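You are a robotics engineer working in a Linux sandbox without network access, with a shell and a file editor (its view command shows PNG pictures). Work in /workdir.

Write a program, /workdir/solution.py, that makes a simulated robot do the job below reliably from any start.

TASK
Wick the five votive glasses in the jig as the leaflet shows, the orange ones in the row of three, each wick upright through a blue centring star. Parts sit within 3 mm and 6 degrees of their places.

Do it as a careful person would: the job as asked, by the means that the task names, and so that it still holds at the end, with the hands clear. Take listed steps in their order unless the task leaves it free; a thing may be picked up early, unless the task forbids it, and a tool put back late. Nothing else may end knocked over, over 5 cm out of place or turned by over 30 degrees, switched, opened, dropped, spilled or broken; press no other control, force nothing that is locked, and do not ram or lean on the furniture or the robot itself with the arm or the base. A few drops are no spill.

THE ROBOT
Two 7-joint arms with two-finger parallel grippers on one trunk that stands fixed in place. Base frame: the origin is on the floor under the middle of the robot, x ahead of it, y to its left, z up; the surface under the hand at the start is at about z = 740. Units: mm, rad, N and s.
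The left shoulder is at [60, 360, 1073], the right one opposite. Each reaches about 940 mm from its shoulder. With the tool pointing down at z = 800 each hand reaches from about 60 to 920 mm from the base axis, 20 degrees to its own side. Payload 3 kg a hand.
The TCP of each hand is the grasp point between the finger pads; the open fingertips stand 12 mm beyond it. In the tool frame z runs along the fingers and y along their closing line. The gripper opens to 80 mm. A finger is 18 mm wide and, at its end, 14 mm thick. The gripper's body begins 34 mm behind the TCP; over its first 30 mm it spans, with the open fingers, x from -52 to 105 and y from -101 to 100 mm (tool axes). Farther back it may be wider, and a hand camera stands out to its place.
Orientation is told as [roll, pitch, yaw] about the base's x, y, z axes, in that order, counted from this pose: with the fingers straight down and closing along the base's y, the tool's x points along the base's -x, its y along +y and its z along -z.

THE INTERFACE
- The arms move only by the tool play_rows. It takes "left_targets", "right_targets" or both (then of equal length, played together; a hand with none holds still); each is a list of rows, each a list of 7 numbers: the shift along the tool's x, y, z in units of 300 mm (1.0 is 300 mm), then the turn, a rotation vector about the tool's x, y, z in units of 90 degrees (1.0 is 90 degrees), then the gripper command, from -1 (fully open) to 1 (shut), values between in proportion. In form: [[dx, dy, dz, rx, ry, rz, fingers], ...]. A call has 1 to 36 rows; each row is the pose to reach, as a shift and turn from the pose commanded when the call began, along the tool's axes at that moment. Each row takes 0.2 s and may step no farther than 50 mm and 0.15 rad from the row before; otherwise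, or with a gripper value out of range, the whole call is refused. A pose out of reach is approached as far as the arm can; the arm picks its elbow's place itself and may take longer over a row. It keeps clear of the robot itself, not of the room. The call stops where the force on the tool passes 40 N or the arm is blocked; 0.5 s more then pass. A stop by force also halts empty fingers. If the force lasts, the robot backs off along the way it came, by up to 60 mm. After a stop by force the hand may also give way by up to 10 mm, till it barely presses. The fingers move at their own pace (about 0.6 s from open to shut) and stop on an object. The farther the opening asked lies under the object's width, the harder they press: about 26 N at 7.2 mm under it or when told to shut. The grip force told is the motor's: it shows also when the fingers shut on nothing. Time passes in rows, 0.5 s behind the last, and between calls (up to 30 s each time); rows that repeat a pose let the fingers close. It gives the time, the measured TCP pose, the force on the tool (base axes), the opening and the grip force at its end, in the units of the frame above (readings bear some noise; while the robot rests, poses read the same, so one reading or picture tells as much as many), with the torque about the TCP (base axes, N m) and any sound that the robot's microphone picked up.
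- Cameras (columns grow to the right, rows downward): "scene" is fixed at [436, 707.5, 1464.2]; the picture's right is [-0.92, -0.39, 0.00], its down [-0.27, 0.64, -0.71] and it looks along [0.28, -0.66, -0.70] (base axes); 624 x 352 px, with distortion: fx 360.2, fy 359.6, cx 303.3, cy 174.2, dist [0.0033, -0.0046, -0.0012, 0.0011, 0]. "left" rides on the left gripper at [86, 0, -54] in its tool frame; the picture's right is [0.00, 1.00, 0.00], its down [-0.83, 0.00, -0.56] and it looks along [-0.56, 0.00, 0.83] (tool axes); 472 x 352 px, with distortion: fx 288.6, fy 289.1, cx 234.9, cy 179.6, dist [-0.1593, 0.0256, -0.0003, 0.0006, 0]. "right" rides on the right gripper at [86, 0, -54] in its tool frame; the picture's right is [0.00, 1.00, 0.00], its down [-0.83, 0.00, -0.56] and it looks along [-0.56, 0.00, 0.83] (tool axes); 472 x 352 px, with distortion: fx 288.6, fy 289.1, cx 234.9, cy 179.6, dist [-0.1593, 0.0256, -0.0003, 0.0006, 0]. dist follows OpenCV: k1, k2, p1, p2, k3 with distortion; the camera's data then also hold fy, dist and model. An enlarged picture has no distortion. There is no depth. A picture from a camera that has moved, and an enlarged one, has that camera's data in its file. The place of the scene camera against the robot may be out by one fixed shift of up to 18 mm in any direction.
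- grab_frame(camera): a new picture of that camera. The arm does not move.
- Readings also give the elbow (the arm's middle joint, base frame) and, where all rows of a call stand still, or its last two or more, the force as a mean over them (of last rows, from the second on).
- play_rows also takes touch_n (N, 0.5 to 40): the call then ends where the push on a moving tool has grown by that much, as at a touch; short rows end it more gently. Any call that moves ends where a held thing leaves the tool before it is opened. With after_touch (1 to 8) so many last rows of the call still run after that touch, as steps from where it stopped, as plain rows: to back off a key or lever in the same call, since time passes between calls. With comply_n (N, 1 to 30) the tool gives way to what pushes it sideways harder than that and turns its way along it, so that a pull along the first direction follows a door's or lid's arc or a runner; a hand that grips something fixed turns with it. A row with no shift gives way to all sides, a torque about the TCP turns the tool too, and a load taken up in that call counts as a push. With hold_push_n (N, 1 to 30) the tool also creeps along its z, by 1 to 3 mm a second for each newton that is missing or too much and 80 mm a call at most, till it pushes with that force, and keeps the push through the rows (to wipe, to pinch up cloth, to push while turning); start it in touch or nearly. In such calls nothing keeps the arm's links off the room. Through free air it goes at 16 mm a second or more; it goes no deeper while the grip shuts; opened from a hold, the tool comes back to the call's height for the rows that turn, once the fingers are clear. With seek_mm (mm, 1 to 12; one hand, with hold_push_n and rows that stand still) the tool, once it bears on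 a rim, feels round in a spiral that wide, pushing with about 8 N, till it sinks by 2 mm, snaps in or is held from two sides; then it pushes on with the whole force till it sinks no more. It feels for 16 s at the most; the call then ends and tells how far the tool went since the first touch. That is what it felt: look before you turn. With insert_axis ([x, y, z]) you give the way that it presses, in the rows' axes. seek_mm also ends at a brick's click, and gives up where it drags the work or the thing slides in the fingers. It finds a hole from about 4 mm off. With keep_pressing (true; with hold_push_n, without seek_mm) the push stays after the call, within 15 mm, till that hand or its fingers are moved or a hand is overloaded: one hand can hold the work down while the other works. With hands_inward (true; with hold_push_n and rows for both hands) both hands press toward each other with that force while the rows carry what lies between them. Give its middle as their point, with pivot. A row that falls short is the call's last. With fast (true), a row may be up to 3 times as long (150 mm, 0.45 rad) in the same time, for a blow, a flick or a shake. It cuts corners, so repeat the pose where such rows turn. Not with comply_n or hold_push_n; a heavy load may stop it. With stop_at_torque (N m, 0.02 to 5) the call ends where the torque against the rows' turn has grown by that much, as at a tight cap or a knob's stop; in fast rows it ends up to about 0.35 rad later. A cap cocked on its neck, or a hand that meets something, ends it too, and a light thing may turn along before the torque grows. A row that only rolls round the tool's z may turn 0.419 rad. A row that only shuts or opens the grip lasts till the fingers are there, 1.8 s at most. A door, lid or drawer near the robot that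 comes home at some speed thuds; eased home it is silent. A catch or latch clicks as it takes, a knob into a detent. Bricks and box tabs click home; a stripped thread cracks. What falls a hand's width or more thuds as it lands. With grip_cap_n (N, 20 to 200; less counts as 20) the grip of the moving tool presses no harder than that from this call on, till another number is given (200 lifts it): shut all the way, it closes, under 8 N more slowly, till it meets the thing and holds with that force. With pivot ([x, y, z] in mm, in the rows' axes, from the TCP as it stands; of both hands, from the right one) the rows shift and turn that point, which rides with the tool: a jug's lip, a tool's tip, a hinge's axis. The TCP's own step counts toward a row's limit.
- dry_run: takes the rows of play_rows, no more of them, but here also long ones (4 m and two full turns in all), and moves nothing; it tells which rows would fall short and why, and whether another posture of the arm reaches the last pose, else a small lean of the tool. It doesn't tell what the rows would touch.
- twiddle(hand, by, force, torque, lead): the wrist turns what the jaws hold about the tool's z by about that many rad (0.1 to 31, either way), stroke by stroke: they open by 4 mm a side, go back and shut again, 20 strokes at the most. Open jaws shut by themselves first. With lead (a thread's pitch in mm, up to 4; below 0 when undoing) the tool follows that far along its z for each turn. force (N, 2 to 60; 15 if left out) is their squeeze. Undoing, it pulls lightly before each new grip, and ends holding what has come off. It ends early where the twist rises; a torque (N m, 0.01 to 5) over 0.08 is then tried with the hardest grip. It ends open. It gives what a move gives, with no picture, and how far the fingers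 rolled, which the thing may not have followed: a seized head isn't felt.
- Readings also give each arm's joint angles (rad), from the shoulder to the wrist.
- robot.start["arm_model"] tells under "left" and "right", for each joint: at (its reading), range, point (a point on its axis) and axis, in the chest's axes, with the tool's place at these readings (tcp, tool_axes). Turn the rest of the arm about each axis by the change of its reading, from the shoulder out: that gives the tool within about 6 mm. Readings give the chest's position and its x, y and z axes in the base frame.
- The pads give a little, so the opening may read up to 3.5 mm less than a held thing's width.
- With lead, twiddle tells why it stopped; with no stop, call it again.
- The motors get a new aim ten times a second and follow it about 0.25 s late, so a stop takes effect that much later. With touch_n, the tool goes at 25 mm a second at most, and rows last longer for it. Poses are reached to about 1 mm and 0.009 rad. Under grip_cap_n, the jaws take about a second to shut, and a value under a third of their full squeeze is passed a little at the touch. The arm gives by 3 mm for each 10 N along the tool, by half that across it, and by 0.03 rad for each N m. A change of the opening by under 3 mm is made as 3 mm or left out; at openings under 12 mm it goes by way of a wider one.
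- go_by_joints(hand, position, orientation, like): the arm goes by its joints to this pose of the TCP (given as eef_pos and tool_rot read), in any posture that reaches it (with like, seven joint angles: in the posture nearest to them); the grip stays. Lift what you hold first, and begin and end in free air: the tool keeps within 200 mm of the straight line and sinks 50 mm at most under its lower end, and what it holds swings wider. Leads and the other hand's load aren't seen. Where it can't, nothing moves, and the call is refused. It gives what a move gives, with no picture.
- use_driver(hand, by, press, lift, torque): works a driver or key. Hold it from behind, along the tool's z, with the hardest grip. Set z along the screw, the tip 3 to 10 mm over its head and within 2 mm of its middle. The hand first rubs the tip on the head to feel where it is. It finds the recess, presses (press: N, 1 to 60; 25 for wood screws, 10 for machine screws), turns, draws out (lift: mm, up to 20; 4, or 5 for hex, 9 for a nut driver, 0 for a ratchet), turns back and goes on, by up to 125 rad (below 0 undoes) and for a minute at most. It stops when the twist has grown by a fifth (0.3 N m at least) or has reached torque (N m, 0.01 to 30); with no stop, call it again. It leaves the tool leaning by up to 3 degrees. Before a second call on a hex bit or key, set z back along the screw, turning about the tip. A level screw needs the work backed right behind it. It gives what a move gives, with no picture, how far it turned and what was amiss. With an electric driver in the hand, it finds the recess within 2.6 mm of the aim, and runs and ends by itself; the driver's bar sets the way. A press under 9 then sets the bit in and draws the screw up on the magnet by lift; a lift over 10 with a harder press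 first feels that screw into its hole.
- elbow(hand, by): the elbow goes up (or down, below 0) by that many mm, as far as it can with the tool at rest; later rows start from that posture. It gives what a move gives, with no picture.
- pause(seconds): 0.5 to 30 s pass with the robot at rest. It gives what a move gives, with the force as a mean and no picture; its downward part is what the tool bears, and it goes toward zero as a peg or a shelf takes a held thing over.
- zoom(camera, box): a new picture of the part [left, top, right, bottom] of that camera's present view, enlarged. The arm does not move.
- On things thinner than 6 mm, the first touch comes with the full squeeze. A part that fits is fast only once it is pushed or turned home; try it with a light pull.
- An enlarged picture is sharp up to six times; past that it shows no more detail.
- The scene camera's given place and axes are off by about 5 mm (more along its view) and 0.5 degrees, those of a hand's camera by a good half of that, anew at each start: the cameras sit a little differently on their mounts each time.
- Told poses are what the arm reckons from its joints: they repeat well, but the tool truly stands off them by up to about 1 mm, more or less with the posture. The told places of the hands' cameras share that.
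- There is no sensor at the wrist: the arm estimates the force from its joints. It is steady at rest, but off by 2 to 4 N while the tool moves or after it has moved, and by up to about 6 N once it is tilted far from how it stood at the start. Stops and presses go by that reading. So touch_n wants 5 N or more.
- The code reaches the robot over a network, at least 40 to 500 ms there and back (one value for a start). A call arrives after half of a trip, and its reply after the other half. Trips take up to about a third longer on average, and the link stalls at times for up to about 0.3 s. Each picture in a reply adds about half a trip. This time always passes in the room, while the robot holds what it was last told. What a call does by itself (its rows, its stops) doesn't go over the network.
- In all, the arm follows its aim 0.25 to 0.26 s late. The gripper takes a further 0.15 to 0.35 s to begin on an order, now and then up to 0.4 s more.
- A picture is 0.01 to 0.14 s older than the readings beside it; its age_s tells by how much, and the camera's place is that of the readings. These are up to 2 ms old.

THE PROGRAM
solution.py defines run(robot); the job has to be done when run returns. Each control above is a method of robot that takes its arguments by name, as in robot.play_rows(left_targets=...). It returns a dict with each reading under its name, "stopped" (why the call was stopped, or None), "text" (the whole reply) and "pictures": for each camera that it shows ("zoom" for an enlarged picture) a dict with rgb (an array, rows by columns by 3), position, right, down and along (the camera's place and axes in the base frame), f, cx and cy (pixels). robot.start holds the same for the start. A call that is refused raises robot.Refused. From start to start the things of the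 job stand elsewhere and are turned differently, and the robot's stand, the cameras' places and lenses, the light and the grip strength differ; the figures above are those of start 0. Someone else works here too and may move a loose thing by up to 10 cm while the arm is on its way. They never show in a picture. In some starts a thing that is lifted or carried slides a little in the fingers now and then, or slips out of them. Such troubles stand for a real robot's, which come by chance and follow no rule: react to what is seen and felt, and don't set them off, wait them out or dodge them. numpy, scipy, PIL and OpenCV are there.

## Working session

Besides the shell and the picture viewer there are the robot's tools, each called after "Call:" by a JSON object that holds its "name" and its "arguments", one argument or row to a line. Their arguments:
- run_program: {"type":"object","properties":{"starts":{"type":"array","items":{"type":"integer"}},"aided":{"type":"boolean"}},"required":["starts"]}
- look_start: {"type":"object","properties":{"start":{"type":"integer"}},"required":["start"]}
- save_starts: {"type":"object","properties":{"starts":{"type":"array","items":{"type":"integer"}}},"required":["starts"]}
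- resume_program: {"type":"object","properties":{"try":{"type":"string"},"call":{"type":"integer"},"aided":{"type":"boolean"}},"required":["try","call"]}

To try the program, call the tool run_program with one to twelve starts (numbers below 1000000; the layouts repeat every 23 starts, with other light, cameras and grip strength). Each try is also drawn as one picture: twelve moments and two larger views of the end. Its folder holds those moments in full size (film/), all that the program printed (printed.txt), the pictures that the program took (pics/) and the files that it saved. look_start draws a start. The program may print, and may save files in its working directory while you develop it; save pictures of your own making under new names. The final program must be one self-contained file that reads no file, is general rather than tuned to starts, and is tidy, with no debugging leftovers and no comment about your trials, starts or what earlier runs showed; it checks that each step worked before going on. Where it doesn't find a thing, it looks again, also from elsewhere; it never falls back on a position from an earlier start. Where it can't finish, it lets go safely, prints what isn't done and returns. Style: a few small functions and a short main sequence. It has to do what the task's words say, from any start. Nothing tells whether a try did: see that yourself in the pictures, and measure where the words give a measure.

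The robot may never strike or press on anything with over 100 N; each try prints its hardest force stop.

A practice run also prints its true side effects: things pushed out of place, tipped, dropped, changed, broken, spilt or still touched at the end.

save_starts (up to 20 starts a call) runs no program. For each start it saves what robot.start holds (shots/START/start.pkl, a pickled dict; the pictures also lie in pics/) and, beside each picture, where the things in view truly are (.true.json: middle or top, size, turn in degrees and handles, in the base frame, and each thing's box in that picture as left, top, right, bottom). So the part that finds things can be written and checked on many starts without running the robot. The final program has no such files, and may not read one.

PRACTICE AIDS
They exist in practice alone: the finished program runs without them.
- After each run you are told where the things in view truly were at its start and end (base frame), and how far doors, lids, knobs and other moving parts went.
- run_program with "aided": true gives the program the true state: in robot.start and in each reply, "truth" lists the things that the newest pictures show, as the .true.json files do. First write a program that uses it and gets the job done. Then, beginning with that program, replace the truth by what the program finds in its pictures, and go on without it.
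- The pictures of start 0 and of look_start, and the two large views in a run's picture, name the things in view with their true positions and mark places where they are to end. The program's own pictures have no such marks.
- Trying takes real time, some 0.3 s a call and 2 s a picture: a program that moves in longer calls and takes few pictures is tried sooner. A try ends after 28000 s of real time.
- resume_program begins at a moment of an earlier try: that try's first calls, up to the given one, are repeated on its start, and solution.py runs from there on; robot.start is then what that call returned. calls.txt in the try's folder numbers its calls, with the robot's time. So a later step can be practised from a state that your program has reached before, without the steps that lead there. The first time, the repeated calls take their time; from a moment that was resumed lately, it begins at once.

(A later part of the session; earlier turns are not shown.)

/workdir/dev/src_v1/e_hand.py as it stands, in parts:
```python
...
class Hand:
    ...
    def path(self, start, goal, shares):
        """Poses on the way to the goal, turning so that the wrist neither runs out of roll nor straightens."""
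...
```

Call:
{"name": "run_program", "arguments": {
  "starts": [9200,9201,9202,9203,9204,9205,9206,9207,9208,9209,9210,9211],
  "aided": false
}}

```text
start 9200: the program ran to its end; ended at 1490 s after 815 calls; force stops 0; side effects: none; picture: runs/038_start9200/film.png
truly, at the start (base frame, mm): wicking jig middle [704.0, 87.0, 755.0], turned -178.0 degrees; votive glass middle [852.0, 193.0, 777.0], turned 133.0 degrees; votive wick middle [858.0, -133.0, 792.0], turned 90.0 degrees; wick centring star middle [759.0, -95.0, 758.0], turned 26.0 degrees; votive glass middle [852.0, 423.0, 784.0], turned -162.0 degrees; votive wick middle [858.0, -179.0, 792.0], turned 90.0 degrees; wick centring star middle [773.0, -225.0, 765.0], turned -90.0 degrees; votive glass middle [741.0, 241.0, 784.0], turned 93.0 degrees; votive wick middle [858.0, -225.0, 792.0], turned 90.0 degrees; wick centring star middle [704.0, -248.0, 764.0], turned 105.0 degrees; votive glass middle [729.0, 397.0, 784.0], turned 180.0 degrees; votive wick middle [858.0, -271.0, 792.0], turned 90.0 degrees; wick centring star middle [678.0, -142.0, 764.0], turned 126.0 degrees; votive glass middle [543.0, 387.0, 765.0], turned 87.0 degrees; votive wick middle [858.0, -317.0, 792.0], turned 90.0 degrees; wick centring star middle [590.0, -122.0, 750.0], turned -1.0 degrees
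truly, at the end (base frame, mm): wicking jig middle [704.0, 87.0, 755.0], turned -178.0 degrees; votive glass middle [799.0, 54.0, 786.0], turned 125.0 degrees; votive wick middle [705.0, 51.0, 803.0], turned 157.0 degrees; wick centring star middle [661.0, 129.0, 820.0], turned -58.0 degrees; votive glass middle [611.0, 48.0, 786.0], turned 86.0 degrees; votive wick middle [799.0, 54.0, 803.0], turned -105.0 degrees; wick centring star middle [751.0, 123.0, 820.0], turned -179.0 degrees; votive glass middle [705.0, 51.0, 786.0], turned 71.0 degrees; votive wick middle [657.0, 126.0, 803.0], turned 148.0 degrees; wick centring star middle [612.0, 43.0, 820.0], turned -179.0 degrees; votive glass middle [656.0, 126.0, 786.0], turned 148.0 degrees; votive wick middle [750.0, 128.0, 803.0], turned 91.0 degrees; wick centring star middle [699.0, 53.0, 820.0], turned 62.0 degrees; votive glass middle [750.0, 128.0, 786.0], turned -13.0 degrees; votive wick middle [611.0, 48.0, 803.0], turned 133.0 degrees; wick centring star middle [805.0, 57.0, 820.0], turned -59.0 degrees
All five glasses are wicked.

start 9201: the program ran to its end; ended at 1232 s after 635 calls; force stops 0; side effects: none; picture: runs/038_start9201/film.png
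truly, at the start (base frame, mm): wicking jig middle [656.0, 122.0, 755.0], turned -7.0 degrees; votive glass middle [808.0, 323.0, 784.0], turned 8.0 degrees; votive wick middle [808.0, -83.0, 792.0], turned 90.0 degrees; wick centring star middle [745.0, -43.0, 761.0], turned -115.0 degrees; votive glass middle [739.0, 451.0, 784.0], turned -166.0 degrees; votive wick middle [808.0, -129.0, 792.0], turned 90.0 degrees; wick centring star middle [653.0, -88.0, 764.0], turned 87.0 degrees; votive glass middle [654.0, 299.0, 784.0], turned -106.0 degrees; votive wick middle [808.0, -175.0, 792.0], turned 90.0 degrees; wick centring star middle [705.0, -220.0, 765.0], turned 168.0 degrees; votive glass middle [657.0, 545.0, 777.0], turned 134.0 degrees; votive wick middle [808.0, -221.0, 792.0], turned 90.0 degrees; wick centring star middle [526.0, -48.0, 750.0], turned -1.0 degrees; votive glass middle [636.0, 428.0, 784.0], turned -115.0 degrees; votive wick middle [808.0, -267.0, 792.0], turned 90.0 degrees; wick centring star middle [634.0, -215.0, 764.0], turned -90.0 degrees
truly, at the end (base frame, mm): wicking jig middle [656.0, 122.0, 755.0], turned -7.0 degrees; votive glass middle [753.0, 146.0, 786.0], turned -28.0 degrees; wick centring star middle [703.0, 75.0, 820.0], turned -126.0 degrees; votive glass middle [661.0, 158.0, 786.0], turned 162.0 degrees; votive wick middle [567.0, 169.0, 803.0], turned 136.0 degrees; wick centring star middle [748.0, 145.0, 820.0], turned 113.0 degrees; votive glass middle [567.0, 170.0, 786.0], turned -120.0 degrees; votive wick middle [698.0, 78.0, 803.0], turned 110.0 degrees; wick centring star middle [609.0, 86.0, 820.0], turned -127.0 degrees; votive glass middle [698.0, 77.0, 786.0], turned 104.0 degrees; votive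 wick middle [753.0, 146.0, 803.0], turned 61.0 degrees; wick centring star middle [562.0, 168.0, 820.0], turned 113.0 degrees; votive glass middle [604.0, 89.0, 786.0], turned -148.0 degrees; votive wick middle [661.0, 158.0, 803.0], turned 109.0 degrees; wick centring star middle [666.0, 154.0, 820.0], turned -127.0 degrees; napkin middle [708.0, -418.0, 756.0], its own corners [[685.0, -461.0, 740.0], [630.0, -407.0, 744.0], [668.0, -302.0, 769.0], [805.0, -481.0, 741.0]], 34% lying open
All five glasses are wicked.

start 9202: the program ran to its end; ended at 1115 s after 653 calls; force stops 0; side effects: none; picture: runs/038_start9202/film.png
truly, at the start (base frame, mm): wicking jig middle [620.0, 66.0, 755.0], turned 149.0 degrees; votive glass middle [701.0, 379.0, 784.0], turned -83.0 degrees; votive wick middle [758.0, -133.0, 792.0], turned 90.0 degrees; wick centring star middle [670.0, -130.0, 764.0], turned -81.0 degrees; votive glass middle [682.0, 535.0, 765.0], turned -174.0 degrees; votive wick middle [758.0, -179.0, 792.0], turned 90.0 degrees; wick centring star middle [674.0, -225.0, 765.0], turned -90.0 degrees; votive glass middle [705.0, 284.0, 784.0], turned 134.0 degrees; votive wick middle [758.0, -225.0, 792.0], turned 90.0 degrees; wick centring star middle [674.0, -300.0, 764.0], turned -90.0 degrees; votive glass middle [625.0, 429.0, 784.0], turned 73.0 degrees; votive wick middle [758.0, -271.0, 792.0], turned 90.0 degrees; wick centring star middle [572.0, -168.0, 764.0], turned -147.0 degrees; votive glass middle [537.0, 309.0, 784.0], turned -18.0 degrees; votive wick middle [758.0, -317.0, 792.0], turned 90.0 degrees; wick centring star middle [585.0, -289.0, 764.0], turned 144.0 degrees
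truly, at the end (base frame, mm): wicking jig middle [620.0, 66.0, 755.0], turned 149.0 degrees; votive glass middle [602.0, 36.0, 786.0], turned -121.0 degrees; votive wick middle [601.0, 35.0, 803.0], turned 94.0 degrees; wick centring star middle [679.0, 82.0, 820.0], turned 29.0 degrees; votive glass middle [682.0, -13.0, 786.0], turned -170.0 degrees; votive wick middle [682.0, -13.0, 803.0], turned 111.0 degrees; wick centring star middle [526.0, 83.0, 820.0], turned -91.0 degrees; votive glass middle [521.0, 84.0, 786.0], turned 109.0 degrees; votive wick middle [520.0, 84.0, 803.0], turned 118.0 degrees; wick centring star middle [605.0, 125.0, 820.0], turned -91.0 degrees; votive glass middle [600.0, 125.0, 786.0], turned 23.0 degrees; votive wick middle [600.0, 124.0, 803.0], turned 117.0 degrees; wick centring star middle [687.0, -12.0, 820.0], turned -91.0 degrees; votive glass middle [681.0, 77.0, 786.0], turned -54.0 degrees; votive wick middle [681.0, 77.0, 803.0], turned 90.0 degrees; wick centring star middle [599.0, 31.0, 820.0], turned 149.0 degrees
the green glass has been moved
All five glasses are wicked.

start 9203: the program ran to its end; ended at 1255 s after 730 calls; force stops 0; side effects: none; picture: runs/038_start9203/film.png
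truly, at the start (base frame, mm): wicking jig middle [662.0, 83.0, 755.0], turned 1.0 degrees; votive glass middle [690.0, 305.0, 784.0], turned -36.0 degrees; votive wick middle [758.0, -83.0, 792.0], turned 90.0 degrees; wick centring star middle [674.0, -100.0, 764.0], turned -90.0 degrees; votive glass middle [623.0, 584.0, 765.0], turned 5.0 degrees; votive wick middle [758.0, -129.0, 792.0], turned 90.0 degrees; wick centring star middle [673.0, -175.0, 765.0], turned -90.0 degrees; votive glass middle [608.0, 225.0, 765.0], turned -174.0 degrees; votive wick middle [758.0, -175.0, 792.0], turned 90.0 degrees; wick centring star middle [674.0, -250.0, 764.0], turned -90.0 degrees; votive glass middle [603.0, 446.0, 784.0], turned -24.0 degrees; votive wick middle [758.0, -221.0, 792.0], turned 90.0 degrees; wick centring star middle [583.0, -135.0, 764.0], turned -90.0 degrees; votive glass middle [496.0, 428.0, 777.0], turned -8.0 degrees; votive wick middle [758.0, -267.0, 792.0], turned 90.0 degrees; wick centring star middle [593.0, -231.0, 764.0], turned -136.0 degrees
truly, at the end (base frame, mm): wicking jig middle [662.0, 83.0, 755.0], turned 1.0 degrees; votive glass middle [755.0, 120.0, 786.0], turned -44.0 degrees; votive wick middle [568.0, 118.0, 803.0], turned 110.0 degrees; wick centring star middle [714.0, 41.0, 820.0], turned -120.0 degrees; votive glass middle [661.0, 119.0, 786.0], turned -104.0 degrees; votive wick middle [616.0, 42.0, 803.0], turned 99.0 degrees; wick centring star middle [761.0, 117.0, 820.0], turned -120.0 degrees; votive glass middle [567.0, 118.0, 786.0], turned -155.0 degrees; votive wick middle [710.0, 44.0, 803.0], turned 80.0 degrees; wick centring star middle [620.0, 40.0, 820.0], turned -120.0 degrees; votive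 glass middle [616.0, 42.0, 786.0], turned -67.0 degrees; votive wick middle [662.0, 119.0, 803.0], turned 77.0 degrees; wick centring star middle [572.0, 115.0, 820.0], turned -120.0 degrees; votive glass middle [710.0, 44.0, 786.0], turned -99.0 degrees; votive wick middle [755.0, 120.0, 803.0], turned 58.0 degrees; wick centring star middle [657.0, 116.0, 820.0], turned 121.0 degrees
All five glasses are wicked.

start 9204: the program ran to its end; ended at 1361 s after 759 calls; force stops 0; side effects: none; picture: runs/038_start9204/film.png
truly, at the start (base frame, mm): wicking jig middle [628.0, 115.0, 755.0], turned -90.0 degrees; votive glass middle [732.0, 397.0, 784.0], turned -88.0 degrees; votive wick middle [758.0, -83.0, 792.0], turned 90.0 degrees; wick centring star middle [809.0, -141.0, 755.0], turned -170.0 degrees; votive glass middle [755.0, 475.0, 784.0], turned -13.0 degrees; votive wick middle [758.0, -129.0, 792.0], turned 90.0 degrees; wick centring star middle [663.0, -92.0, 764.0], turned 114.0 degrees; votive glass middle [751.0, 225.0, 765.0], turned 179.0 degrees; votive wick middle [758.0, -175.0, 792.0], turned 90.0 degrees; wick centring star middle [701.0, -230.0, 765.0], turned 117.0 degrees; votive glass middle [628.0, 528.0, 784.0], turned -153.0 degrees; votive wick middle [758.0, -221.0, 792.0], turned 90.0 degrees; wick centring star middle [584.0, -135.0, 764.0], turned -90.0 degrees; votive glass middle [513.0, 381.0, 784.0], turned 44.0 degrees; votive wick middle [758.0, -267.0, 792.0], turned 90.0 degrees; wick centring star middle [570.0, -255.0, 764.0], turned -76.0 degrees
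truly, at the end (base frame, mm): wicking jig middle [628.0, 115.0, 755.0], turned -90.0 degrees; votive glass middle [664.0, 115.0, 786.0], turned -169.0 degrees; votive wick middle [665.0, 21.0, 803.0], turned 125.0 degrees; wick centring star middle [594.0, 68.0, 820.0], turned -90.0 degrees; votive glass middle [664.0, 21.0, 786.0], turned -82.0 degrees; votive wick middle [664.0, 209.0, 803.0], turned 66.0 degrees; wick centring star middle [662.0, 17.0, 820.0], turned 149.0 degrees; votive glass middle [664.0, 209.0, 786.0], turned 161.0 degrees; votive wick middle [588.0, 162.0, 803.0], turned 119.0 degrees; wick centring star middle [585.0, 158.0, 820.0], turned 150.0 degrees; votive glass middle [588.0, 68.0, 786.0], turned 143.0 degrees; votive wick middle [664.0, 115.0, 803.0], turned 80.0 degrees; wick centring star middle [661.0, 120.0, 820.0], turned 30.0 degrees; votive glass middle [588.0, 162.0, 786.0], turned -6.0 degrees; votive wick middle [588.0, 68.0, 803.0], turned 126.0 degrees; wick centring star middle [662.0, 214.0, 820.0], turned 31.0 degrees
All five glasses are wicked.

start 9205: the program ran to its end; ended at 1432 s after 699 calls; force stops 0; side effects: none; picture: runs/038_start9205/film.png
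truly, at the start (base frame, mm): wicking jig middle [678.0, 115.0, 755.0], turned -90.0 degrees; votive glass middle [753.0, 419.0, 784.0], turned -167.0 degrees; votive wick middle [808.0, -83.0, 792.0], turned 90.0 degrees; wick centring star middle [723.0, -100.0, 764.0], turned -90.0 degrees; votive glass middle [721.0, 328.0, 784.0], turned 155.0 degrees; votive wick middle [808.0, -129.0, 792.0], turned 90.0 degrees; wick centring star middle [756.0, -176.0, 765.0], turned -176.0 degrees; votive glass middle [810.0, 280.0, 777.0], turned -96.0 degrees; votive wick middle [808.0, -175.0, 792.0], turned 90.0 degrees; wick centring star middle [660.0, -99.0, 764.0], turned -96.0 degrees; votive glass middle [677.0, 514.0, 784.0], turned 111.0 degrees; votive wick middle [808.0, -221.0, 792.0], turned 90.0 degrees; wick centring star middle [550.0, -57.0, 750.0], turned 54.0 degrees; votive glass middle [575.0, 414.0, 784.0], turned -126.0 degrees; votive wick middle [808.0, -267.0, 792.0], turned 90.0 degrees; wick centring star middle [634.0, -215.0, 764.0], turned -90.0 degrees
truly, at the end (base frame, mm): wicking jig middle [678.0, 115.0, 755.0], turned -90.0 degrees; votive glass middle [714.0, 115.0, 786.0], turned 177.0 degrees; votive wick middle [638.0, 69.0, 803.0], turned 138.0 degrees; wick centring star middle [643.0, 161.0, 820.0], turned -90.0 degrees; votive glass middle [714.0, 210.0, 786.0], turned 144.0 degrees; votive wick middle [714.0, 22.0, 803.0], turned 136.0 degrees; wick centring star middle [635.0, 63.0, 820.0], turned 150.0 degrees; votive glass middle [714.0, 21.0, 786.0], turned 6.0 degrees; votive wick middle [638.0, 162.0, 803.0], turned 113.0 degrees; wick centring star middle [711.0, 119.0, 820.0], turned 30.0 degrees; votive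 glass middle [638.0, 68.0, 786.0], turned 83.0 degrees; votive wick middle [713.0, 210.0, 803.0], turned 150.0 degrees; wick centring star middle [711.0, 214.0, 820.0], turned 30.0 degrees; votive glass middle [638.0, 162.0, 786.0], turned -153.0 degrees; votive wick middle [713.0, 115.0, 803.0], turned 104.0 degrees; wick centring star middle [711.0, 27.0, 820.0], turned 30.0 degrees
the orange glass has been moved
All five glasses are wicked.

start 9206: the program ran to its end; ended at 1449 s after 706 calls; force stops 0; side effects: none; picture: runs/038_start9206/film.png
truly, at the start (base frame, mm): wicking jig middle [698.0, 136.0, 755.0], turned 9.0 degrees; votive glass middle [802.0, 329.0, 784.0], turned -139.0 degrees; votive wick middle [808.0, -68.0, 792.0], turned 90.0 degrees; wick centring star middle [745.0, -63.0, 765.0], turned -179.0 degrees; votive glass middle [832.0, 450.0, 784.0], turned -159.0 degrees; votive wick middle [807.0, -114.0, 792.0], turned 90.0 degrees; wick centring star middle [687.0, -160.0, 765.0], turned 180.0 degrees; votive glass middle [714.0, 333.0, 784.0], turned 25.0 degrees; votive wick middle [807.0, -160.0, 792.0], turned 90.0 degrees; wick centring star middle [723.0, -235.0, 764.0], turned -90.0 degrees; votive glass middle [677.0, 592.0, 765.0], turned 177.0 degrees; votive wick middle [807.0, -206.0, 792.0], turned 90.0 degrees; wick centring star middle [554.0, -40.0, 755.0], turned 70.0 degrees; votive glass middle [506.0, 327.0, 765.0], turned 95.0 degrees; votive wick middle [807.0, -252.0, 792.0], turned 90.0 degrees; wick centring star middle [630.0, -235.0, 764.0], turned -111.0 degrees
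truly, at the end (base frame, mm): wicking jig middle [698.0, 136.0, 755.0], turned 9.0 degrees; votive glass middle [693.0, 172.0, 786.0], turned 166.0 degrees; votive wick middle [692.0, 172.0, 803.0], turned 90.0 degrees; wick centring star middle [747.0, 100.0, 820.0], turned 129.0 degrees; votive glass middle [786.0, 187.0, 786.0], turned 153.0 degrees; votive wick middle [786.0, 187.0, 803.0], turned 46.0 degrees; wick centring star middle [688.0, 169.0, 820.0], turned 129.0 degrees; votive glass middle [600.0, 156.0, 786.0], turned 2.0 degrees; votive wick middle [600.0, 156.0, 803.0], turned 132.0 degrees; wick centring star middle [781.0, 183.0, 820.0], turned 129.0 degrees; votive glass middle [659.0, 89.0, 786.0], turned -160.0 degrees; votive wick middle [751.0, 103.0, 803.0], turned 73.0 degrees; wick centring star middle [658.0, 94.0, 820.0], turned 9.0 degrees; votive glass middle [751.0, 104.0, 786.0], turned -87.0 degrees; votive wick middle [658.0, 89.0, 803.0], turned 133.0 degrees; wick centring star middle [599.0, 162.0, 820.0], turned 9.0 degrees
All five glasses are wicked.

start 9207: the program ran to its end; ended at 1509 s after 812 calls; force stops 0; side effects: none; picture: runs/038_start9207/film.png
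truly, at the start (base frame, mm): wicking jig middle [678.0, 115.0, 755.0], turned -90.0 degrees; votive glass middle [825.0, 503.0, 784.0], turned 92.0 degrees; votive wick middle [808.0, -83.0, 792.0], turned 90.0 degrees; wick centring star middle [739.0, -100.0, 764.0], turned -66.0 degrees; votive glass middle [787.0, 362.0, 784.0], turned 37.0 degrees; votive wick middle [808.0, -129.0, 792.0], turned 90.0 degrees; wick centring star middle [724.0, -175.0, 765.0], turned -90.0 degrees; votive glass middle [709.0, 298.0, 784.0], turned -84.0 degrees; votive wick middle [808.0, -175.0, 792.0], turned 90.0 degrees; wick centring star middle [724.0, -250.0, 764.0], turned -90.0 degrees; votive glass middle [750.0, 552.0, 777.0], turned -106.0 degrees; votive wick middle [808.0, -221.0, 792.0], turned 90.0 degrees; wick centring star middle [623.0, -79.0, 763.0], turned 111.0 degrees; votive glass middle [496.0, 346.0, 765.0], turned -90.0 degrees; votive wick middle [808.0, -267.0, 792.0], turned 90.0 degrees; wick centring star middle [555.0, -72.0, 755.0], turned 29.0 degrees
truly, at the end (base frame, mm): wicking jig middle [678.0, 115.0, 755.0], turned -90.0 degrees; votive glass middle [714.0, 21.0, 786.0], turned 26.0 degrees; votive wick middle [715.0, 115.0, 803.0], turned 97.0 degrees; wick centring star middle [643.0, 69.0, 820.0], turned -90.0 degrees; votive glass middle [715.0, 115.0, 786.0], turned -30.0 degrees; votive wick middle [713.0, 21.0, 803.0], turned 98.0 degrees; wick centring star middle [720.0, 210.0, 820.0], turned -90.0 degrees; votive glass middle [714.0, 209.0, 786.0], turned -87.0 degrees; votive wick middle [638.0, 69.0, 803.0], turned 140.0 degrees; wick centring star middle [643.0, 162.0, 820.0], turned -90.0 degrees; votive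 glass middle [638.0, 69.0, 786.0], turned -106.0 degrees; votive wick middle [638.0, 161.0, 803.0], turned 108.0 degrees; wick centring star middle [711.0, 120.0, 820.0], turned 30.0 degrees; votive glass middle [638.0, 162.0, 786.0], turned 76.0 degrees; wick centring star middle [719.0, 22.0, 820.0], turned -90.0 degrees; napkin middle [708.0, -418.0, 756.0], its own corners [[685.0, -461.0, 740.0], [630.0, -407.0, 744.0], [668.0, -302.0, 769.0], [805.0, -481.0, 741.0]], 34% lying open
the orange glass has slipped out of the fingers
the fingers missed the star
All five glasses are wicked.

start 9208: the program ran to its end; ended at 1397 s after 720 calls; force stops 0; side effects: none; picture: runs/038_start9208/film.png
truly, at the start (base frame, mm): wicking jig middle [628.0, 65.0, 755.0], turned -90.0 degrees; votive glass middle [749.0, 334.0, 784.0], turned 83.0 degrees; votive wick middle [758.0, -133.0, 792.0], turned 90.0 degrees; wick centring star middle [700.0, -131.0, 765.0], turned -178.0 degrees; votive glass middle [674.0, 385.0, 784.0], turned -80.0 degrees; votive wick middle [758.0, -179.0, 792.0], turned 90.0 degrees; wick centring star middle [673.0, -225.0, 765.0], turned -90.0 degrees; votive glass middle [652.0, 311.0, 784.0], turned -90.0 degrees; votive wick middle [758.0, -225.0, 792.0], turned 90.0 degrees; wick centring star middle [674.0, -300.0, 764.0], turned -90.0 degrees; votive glass middle [771.0, 462.0, 784.0], turned 54.0 degrees; votive wick middle [758.0, -271.0, 792.0], turned 90.0 degrees; wick centring star middle [481.0, -86.0, 750.0], turned -39.0 degrees; votive glass middle [447.0, 347.0, 765.0], turned 91.0 degrees; votive wick middle [758.0, -317.0, 792.0], turned 90.0 degrees; wick centring star middle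 [581.0, -185.0, 764.0], turned 43.0 degrees
truly, at the end (base frame, mm): wicking jig middle [628.0, 65.0, 755.0], turned -90.0 degrees; votive glass middle [664.0, -29.0, 786.0], turned 20.0 degrees; votive wick middle [665.0, -29.0, 803.0], turned 102.0 degrees; wick centring star middle [584.0, 12.0, 820.0], turned 150.0 degrees; votive glass middle [664.0, 65.0, 786.0], turned -125.0 degrees; votive wick middle [663.0, 160.0, 803.0], turned 77.0 degrees; wick centring star middle [670.0, -29.0, 820.0], turned -91.0 degrees; votive glass middle [664.0, 159.0, 786.0], turned -93.0 degrees; votive wick middle [587.0, 18.0, 803.0], turned 114.0 degrees; wick centring star middle [594.0, 112.0, 820.0], turned -90.0 degrees; votive glass middle [588.0, 18.0, 786.0], turned -48.0 degrees; votive wick middle [588.0, 112.0, 803.0], turned 133.0 degrees; wick centring star middle [661.0, 155.0, 820.0], turned 151.0 degrees; votive glass middle [588.0, 111.0, 786.0], turned -61.0 degrees; votive wick middle [665.0, 66.0, 803.0], turned 123.0 degrees; wick centring star middle [663.0, 61.0, 820.0], turned 150.0 degrees
the orange glass has been moved
All five glasses are wicked.

start 9209: the program ran to its end; ended at 1065 s after 578 calls; force stops 0; side effects: none; picture: runs/038_start9209/film.png
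truly, at the start (base frame, mm): wicking jig middle [628.0, 15.0, 755.0], turned -90.0 degrees; votive glass middle [775.0, 236.0, 784.0], turned -177.0 degrees; votive wick middle [758.0, -183.0, 792.0], turned 90.0 degrees; wick centring star middle [698.0, -241.0, 764.0], turned -60.0 degrees; votive glass middle [702.0, 403.0, 784.0], turned -111.0 degrees; votive wick middle [758.0, -229.0, 792.0], turned 90.0 degrees; wick centring star middle [810.0, -311.0, 755.0], turned -159.0 degrees; votive glass middle [676.0, 216.0, 784.0], turned 52.0 degrees; votive wick middle [758.0, -275.0, 792.0], turned 90.0 degrees; wick centring star middle [687.0, -327.0, 764.0], turned 50.0 degrees; votive glass middle [705.0, 327.0, 784.0], turned 101.0 degrees; votive wick middle [758.0, -321.0, 792.0], turned 90.0 degrees; wick centring star middle [563.0, -296.0, 764.0], turned 81.0 degrees; votive glass middle [569.0, 263.0, 784.0], turned 23.0 degrees; votive wick middle [758.0, -367.0, 792.0], turned 90.0 degrees; wick centring star middle [467.0, -174.0, 750.0], turned 20.0 degrees
truly, at the end (base frame, mm): wicking jig middle [628.0, 15.0, 755.0], turned -90.0 degrees; votive glass middle [664.0, -79.0, 786.0], turned 133.0 degrees; votive wick middle [587.0, 62.0, 803.0], turned 116.0 degrees; wick centring star middle [593.0, 63.0, 820.0], turned -89.0 degrees; votive glass middle [664.0, 15.0, 786.0], turned -148.0 degrees; votive wick middle [664.0, -78.0, 803.0], turned 114.0 degrees; wick centring star middle [593.0, -31.0, 820.0], turned -90.0 degrees; votive glass middle [663.0, 109.0, 786.0], turned 57.0 degrees; votive wick middle [664.0, 15.0, 803.0], turned 116.0 degrees; wick centring star middle [661.0, -74.0, 820.0], turned 30.0 degrees; votive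 glass middle [588.0, -32.0, 786.0], turned 77.0 degrees; votive wick middle [587.0, -32.0, 803.0], turned 117.0 degrees; wick centring star middle [661.0, 11.0, 820.0], turned 150.0 degrees; votive glass middle [588.0, 63.0, 786.0], turned -1.0 degrees; wick centring star middle [661.0, 105.0, 820.0], turned 149.0 degrees; wick board middle [658.0, -275.0, 747.0], turned -90.0 degrees
All five glasses are wicked.

start 9210: the program ran to its end; ended at 1136 s after 566 calls; force stops 0; side effects: none; picture: runs/038_start9210/film.png
truly, at the start (base frame, mm): wicking jig middle [651.0, 114.0, 755.0], turned -29.0 degrees; votive glass middle [741.0, 544.0, 777.0], turned -63.0 degrees; votive wick middle [808.0, -83.0, 792.0], turned 90.0 degrees; wick centring star middle [737.0, -104.0, 764.0], turned 15.0 degrees; votive glass middle [779.0, 446.0, 784.0], turned -12.0 degrees; votive wick middle [808.0, -129.0, 792.0], turned 90.0 degrees; wick centring star middle [724.0, -175.0, 765.0], turned -90.0 degrees; votive glass middle [680.0, 369.0, 784.0], turned -154.0 degrees; votive wick middle [808.0, -175.0, 792.0], turned 90.0 degrees; wick centring star middle [724.0, -250.0, 764.0], turned -90.0 degrees; votive glass middle [777.0, 359.0, 784.0], turned -68.0 degrees; votive wick middle [808.0, -221.0, 792.0], turned 90.0 degrees; wick centring star middle [627.0, -90.0, 764.0], turned 71.0 degrees; votive glass middle [585.0, 381.0, 784.0], turned -94.0 degrees; votive wick middle [808.0, -267.0, 792.0], turned 90.0 degrees; wick centring star middle [635.0, -251.0, 764.0], turned 26.0 degrees
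truly, at the end (base frame, mm): wicking jig middle [651.0, 114.0, 755.0], turned -29.0 degrees; votive glass middle [751.0, 100.0, 786.0], turned -124.0 degrees; votive wick middle [751.0, 100.0, 803.0], turned 87.0 degrees; wick centring star middle [675.0, 61.0, 820.0], turned -29.0 degrees; votive glass middle [669.0, 145.0, 786.0], turned -43.0 degrees; votive wick middle [673.0, 55.0, 803.0], turned 148.0 degrees; wick centring star middle [594.0, 107.0, 820.0], turned -29.0 degrees; votive glass middle [586.0, 192.0, 786.0], turned -176.0 degrees; votive wick middle [592.0, 102.0, 803.0], turned 129.0 degrees; wick centring star middle [754.0, 106.0, 820.0], turned -29.0 degrees; votive glass middle [673.0, 56.0, 786.0], turned -117.0 degrees; votive wick middle [669.0, 145.0, 803.0], turned 104.0 degrees; wick centring star middle [589.0, 197.0, 820.0], turned -29.0 degrees; votive glass middle [591.0, 102.0, 786.0], turned -127.0 degrees; votive wick middle [587.0, 192.0, 803.0], turned 126.0 degrees; wick centring star middle [671.0, 150.0, 820.0], turned -29.0 degrees
All five glasses are wicked.

start 9211: the program ran to its end; ended at 1114 s after 648 calls; force stops 0; side effects: none; picture: runs/038_start9211/film.png
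truly, at the start (base frame, mm): wicking jig middle [728.0, 65.0, 755.0], turned -90.0 degrees; votive glass middle [782.0, 326.0, 784.0], turned 87.0 degrees; votive wick middle [858.0, -133.0, 792.0], turned 90.0 degrees; wick centring star middle [759.0, -128.0, 764.0], turned 89.0 degrees; votive glass middle [842.0, 432.0, 784.0], turned -89.0 degrees; votive wick middle [858.0, -179.0, 792.0], turned 90.0 degrees; wick centring star middle [783.0, -218.0, 764.0], turned 115.0 degrees; votive glass middle [726.0, 249.0, 784.0], turned -168.0 degrees; votive wick middle [858.0, -225.0, 792.0], turned 90.0 degrees; wick centring star middle [774.0, -300.0, 764.0], turned -90.0 degrees; votive glass middle [742.0, 407.0, 784.0], turned -38.0 degrees; votive wick middle [858.0, -271.0, 792.0], turned 90.0 degrees; wick centring star middle [681.0, -264.0, 764.0], turned -37.0 degrees; votive glass middle [574.0, 272.0, 770.0], turned -165.0 degrees; votive wick middle [858.0, -317.0, 792.0], turned 90.0 degrees; wick centring star middle [602.0, -98.0, 750.0], turned -171.0 degrees
truly, at the end (base frame, mm): wicking jig middle [728.0, 65.0, 755.0], turned -90.0 degrees; votive glass middle [764.0, 65.0, 786.0], turned 101.0 degrees; votive wick middle [764.0, 160.0, 803.0], turned 89.0 degrees; wick centring star middle [762.0, -24.0, 820.0], turned 30.0 degrees; votive glass middle [764.0, -28.0, 786.0], turned -105.0 degrees; votive wick middle [763.0, 64.0, 803.0], turned 84.0 degrees; wick centring star middle [685.0, 13.0, 820.0], turned 150.0 degrees; votive glass middle [764.0, 159.0, 786.0], turned -174.0 degrees; votive wick middle [689.0, 18.0, 803.0], turned 154.0 degrees; wick centring star middle [695.0, 112.0, 820.0], turned -90.0 degrees; votive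 glass middle [688.0, 18.0, 786.0], turned -81.0 degrees; votive wick middle [765.0, -29.0, 803.0], turned 103.0 degrees; wick centring star middle [770.0, 65.0, 820.0], turned -90.0 degrees; votive glass middle [688.0, 112.0, 786.0], turned -174.0 degrees; votive wick middle [689.0, 112.0, 803.0], turned 133.0 degrees; wick centring star middle [762.0, 165.0, 820.0], turned 30.0 degrees
All five glasses are wicked.
```

```bash
cd /workdir; md5sum solution.py dev/final_v2.py; wc -l solution.py; ls runs | tail -20; ls runs/038_start9201 ; ls runs/038_start9201/pics | sort -n | tail -30
```

```text
170fa4c9d7b8c5392ea87340d08490dd  solution.py
170fa4c9d7b8c5392ea87340d08490dd  dev/final_v2.py
1258 solution.py
037_start8003
037_start8005
037_start8007
037_start8009
037_start8011
037_start8013
037_start8015
037_start8017
038_start9200
038_start9201
038_start9202
038_start9203
038_start9204
038_start9205
038_start9206
038_start9207
038_start9208
038_start9209
038_start9210
038_start9211
calls.txt
film
film.png
pics
printed.txt
solution.py
635_zoom.json
635_zoom.png
638_zoom.json
638_zoom.png
641_zoom.json
641_zoom.png
651_zoom.json
651_zoom.png
654_zoom.json
654_zoom.png
656_zoom.json
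656_zoom.png
659_zoom.json
659_zoom.png
661_zoom.json
661_zoom.png
663_zoom.json
663_zoom.png
670_zoom.json
670_zoom.png
674_zoom.json
674_zoom.png
679_zoom.json
679_zoom.png
683_zoom.json
683_zoom.png
685_zoom.json
685_zoom.png
688_zoom.json
688_zoom.png
```

```bash
cd /workdir; cat > /tmp/sheet.py <<'E'
import sys,glob,os
from PIL import Image, ImageDraw
d=sys.argv[1]; out=sys.argv[2]; n=int(sys.argv[3]) if len(sys.argv)>3 else 10
fs=sorted(glob.glob(d+'/pics/*_zoom.png'),key=lambda f:int(os.path.basename(f).split('_')[0]))[-n:]
W,H=380,284
cols=4
sh=Image.new('RGB',(W*cols,H*((len(fs)+cols-1)//cols)))
for i,f in enumerate(fs):
    im=Image.open(f).convert('RGB'); im.thumbnail((W,H))
    ImageDraw.Draw(im).text((4,4),os.path.basename(f),fill=(255,0,0))
    sh.paste(im,((i%cols)*W,(i//cols)*H))
sh.save(out)
E
python3 /tmp/sheet.py runs/038_start9201 /tmp/a1.png 12; python3 /tmp/sheet.py runs/038_start9207 /tmp/a2.png 12; python3 /tmp/sheet.py runs/038_start9209 /tmp/a3.png 12; cat runs/038_start9207/printed.txt | tail -30
```

```text
the orange glass has slipped out of the fingers
the fingers missed the star
All five glasses are wicked.
```

View /tmp/a1.png

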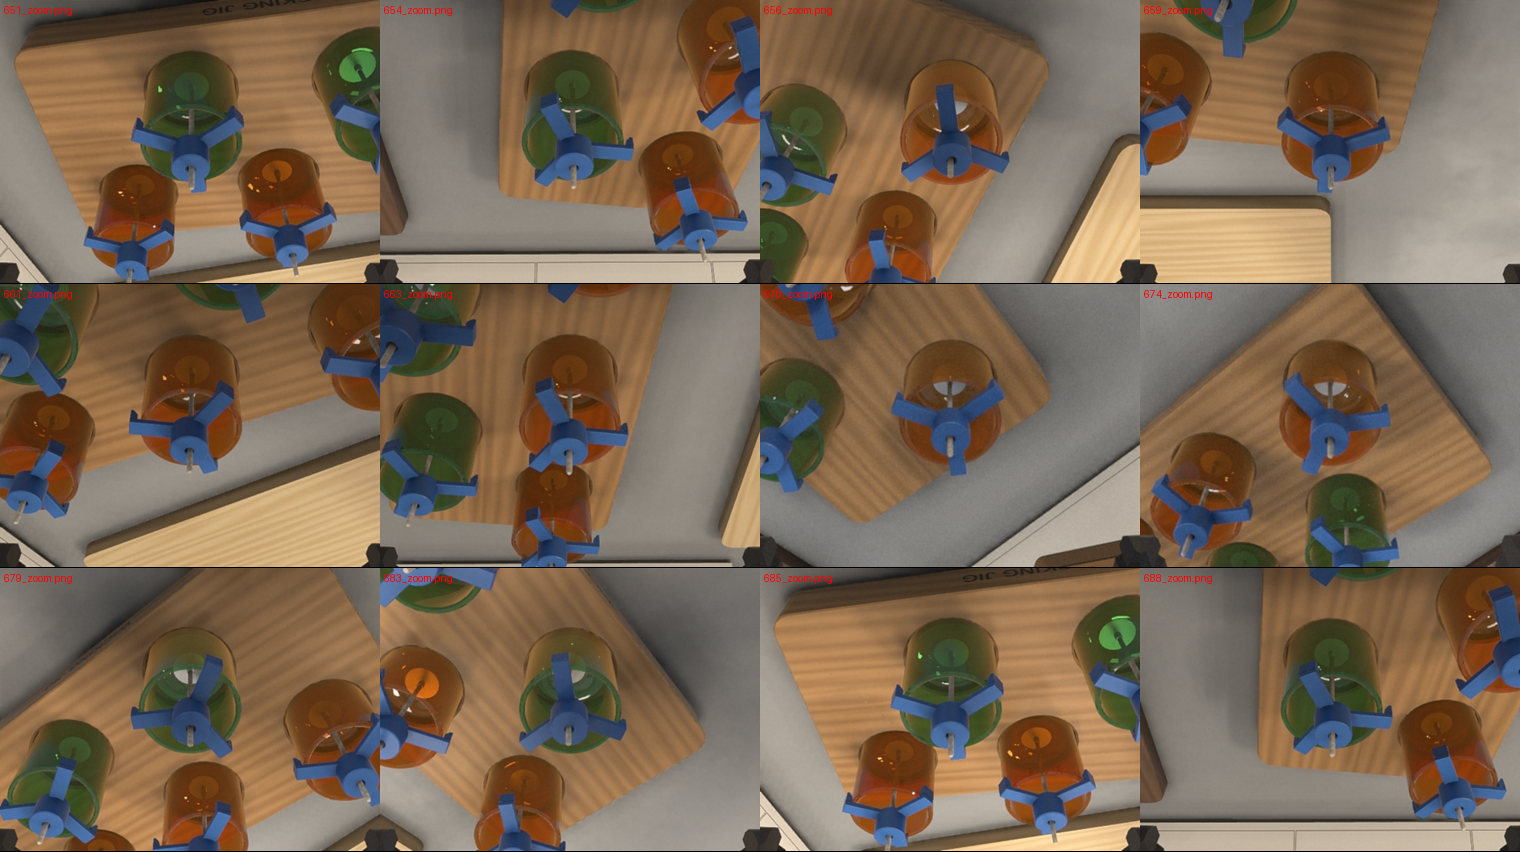

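View /tmp/a2.png

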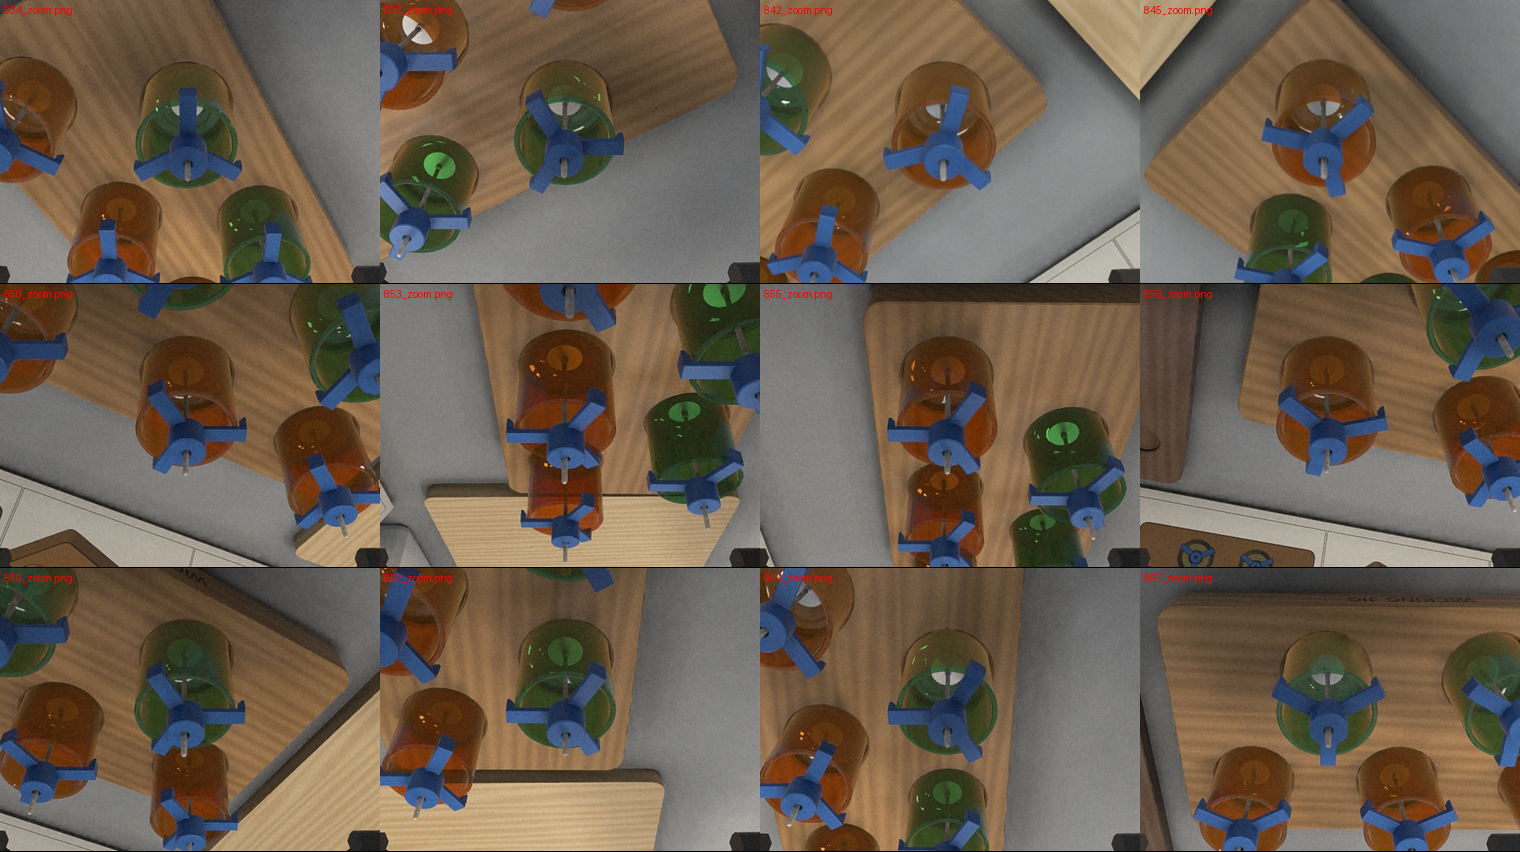

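View /tmp/a3.png

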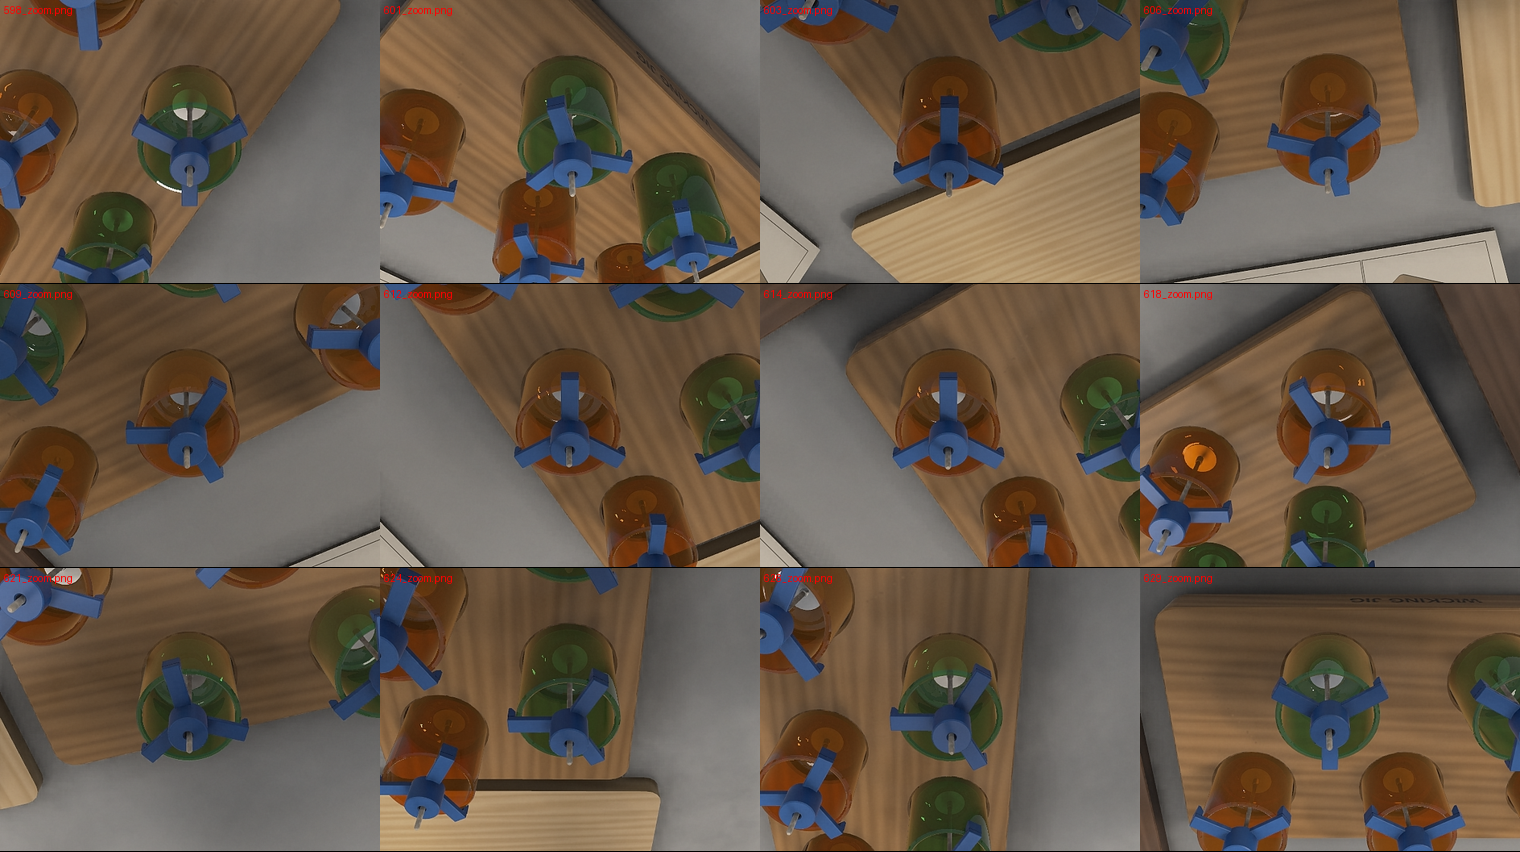

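```bash
cd /workdir; grep -n "missed" solution.py; head -c 600 runs/038_start9207/calls.txt; echo; wc -l runs/038_start9207/calls.txt; awk 'length>0' runs/038_start9207/calls.txt | cut -c1-160 | sed -n '400,420p'
```

```text
1102:        raise Trouble(f"the fingers missed the {kind.name}")
1 3.0 s play_rows
2 5.1 s play_rows
3 7.5 s play_rows
4 9.6 s play_rows
5 9.8 s zoom
6 12.2 s play_rows
7 12.4 s zoom
8 14.4 s play_rows
9 14.5 s zoom
10 16.9 s play_rows
11 17.1 s zoom
12 19.1 s play_rows
13 19.4 s zoom
14 21.4 s play_rows
15 23.1 s play_rows
16 23.3 s zoom
17 25.3 s play_rows
18 25.5 s zoom
19 27.7 s play_rows
20 27.8 s zoom
21 30.0 s play_rows
22 30.2 s zoom
23 32.5 s play_rows
24 32.7 s zoom
25 35.6 s play_rows
26 35.8 s zoom
27 38.4 s play_rows
28 38.6 s zoom
29 41.4 s play_rows
30 44.1 s play_rows
31 45.5 s go_by_joints
32 45.7 s zoom
33 48.4 s play_rows
34 50.9 s play_r
812 runs/038_start9207/calls.txt
400 766.1 s go_by_joints
401 768.4 s play_rows
402 768.5 s zoom
403 771.7 s play_rows
404 773.9 s play_rows
405 774.1 s zoom
406 776.7 s play_rows
407 778.4 s play_rows
408 780.2 s play_rows
409 782.6 s play_rows
410 784.0 s play_rows
411 789.3 s play_rows
412 791.0 s play_rows
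413 792.3 s play_rows
414 793.8 s play_rows
415 794.0 s zoom
416 796.4 s play_rows
417 798.7 s play_rows
418 798.9 s zoom
419 801.3 s play_rows
420 803.3 s play_rows
```

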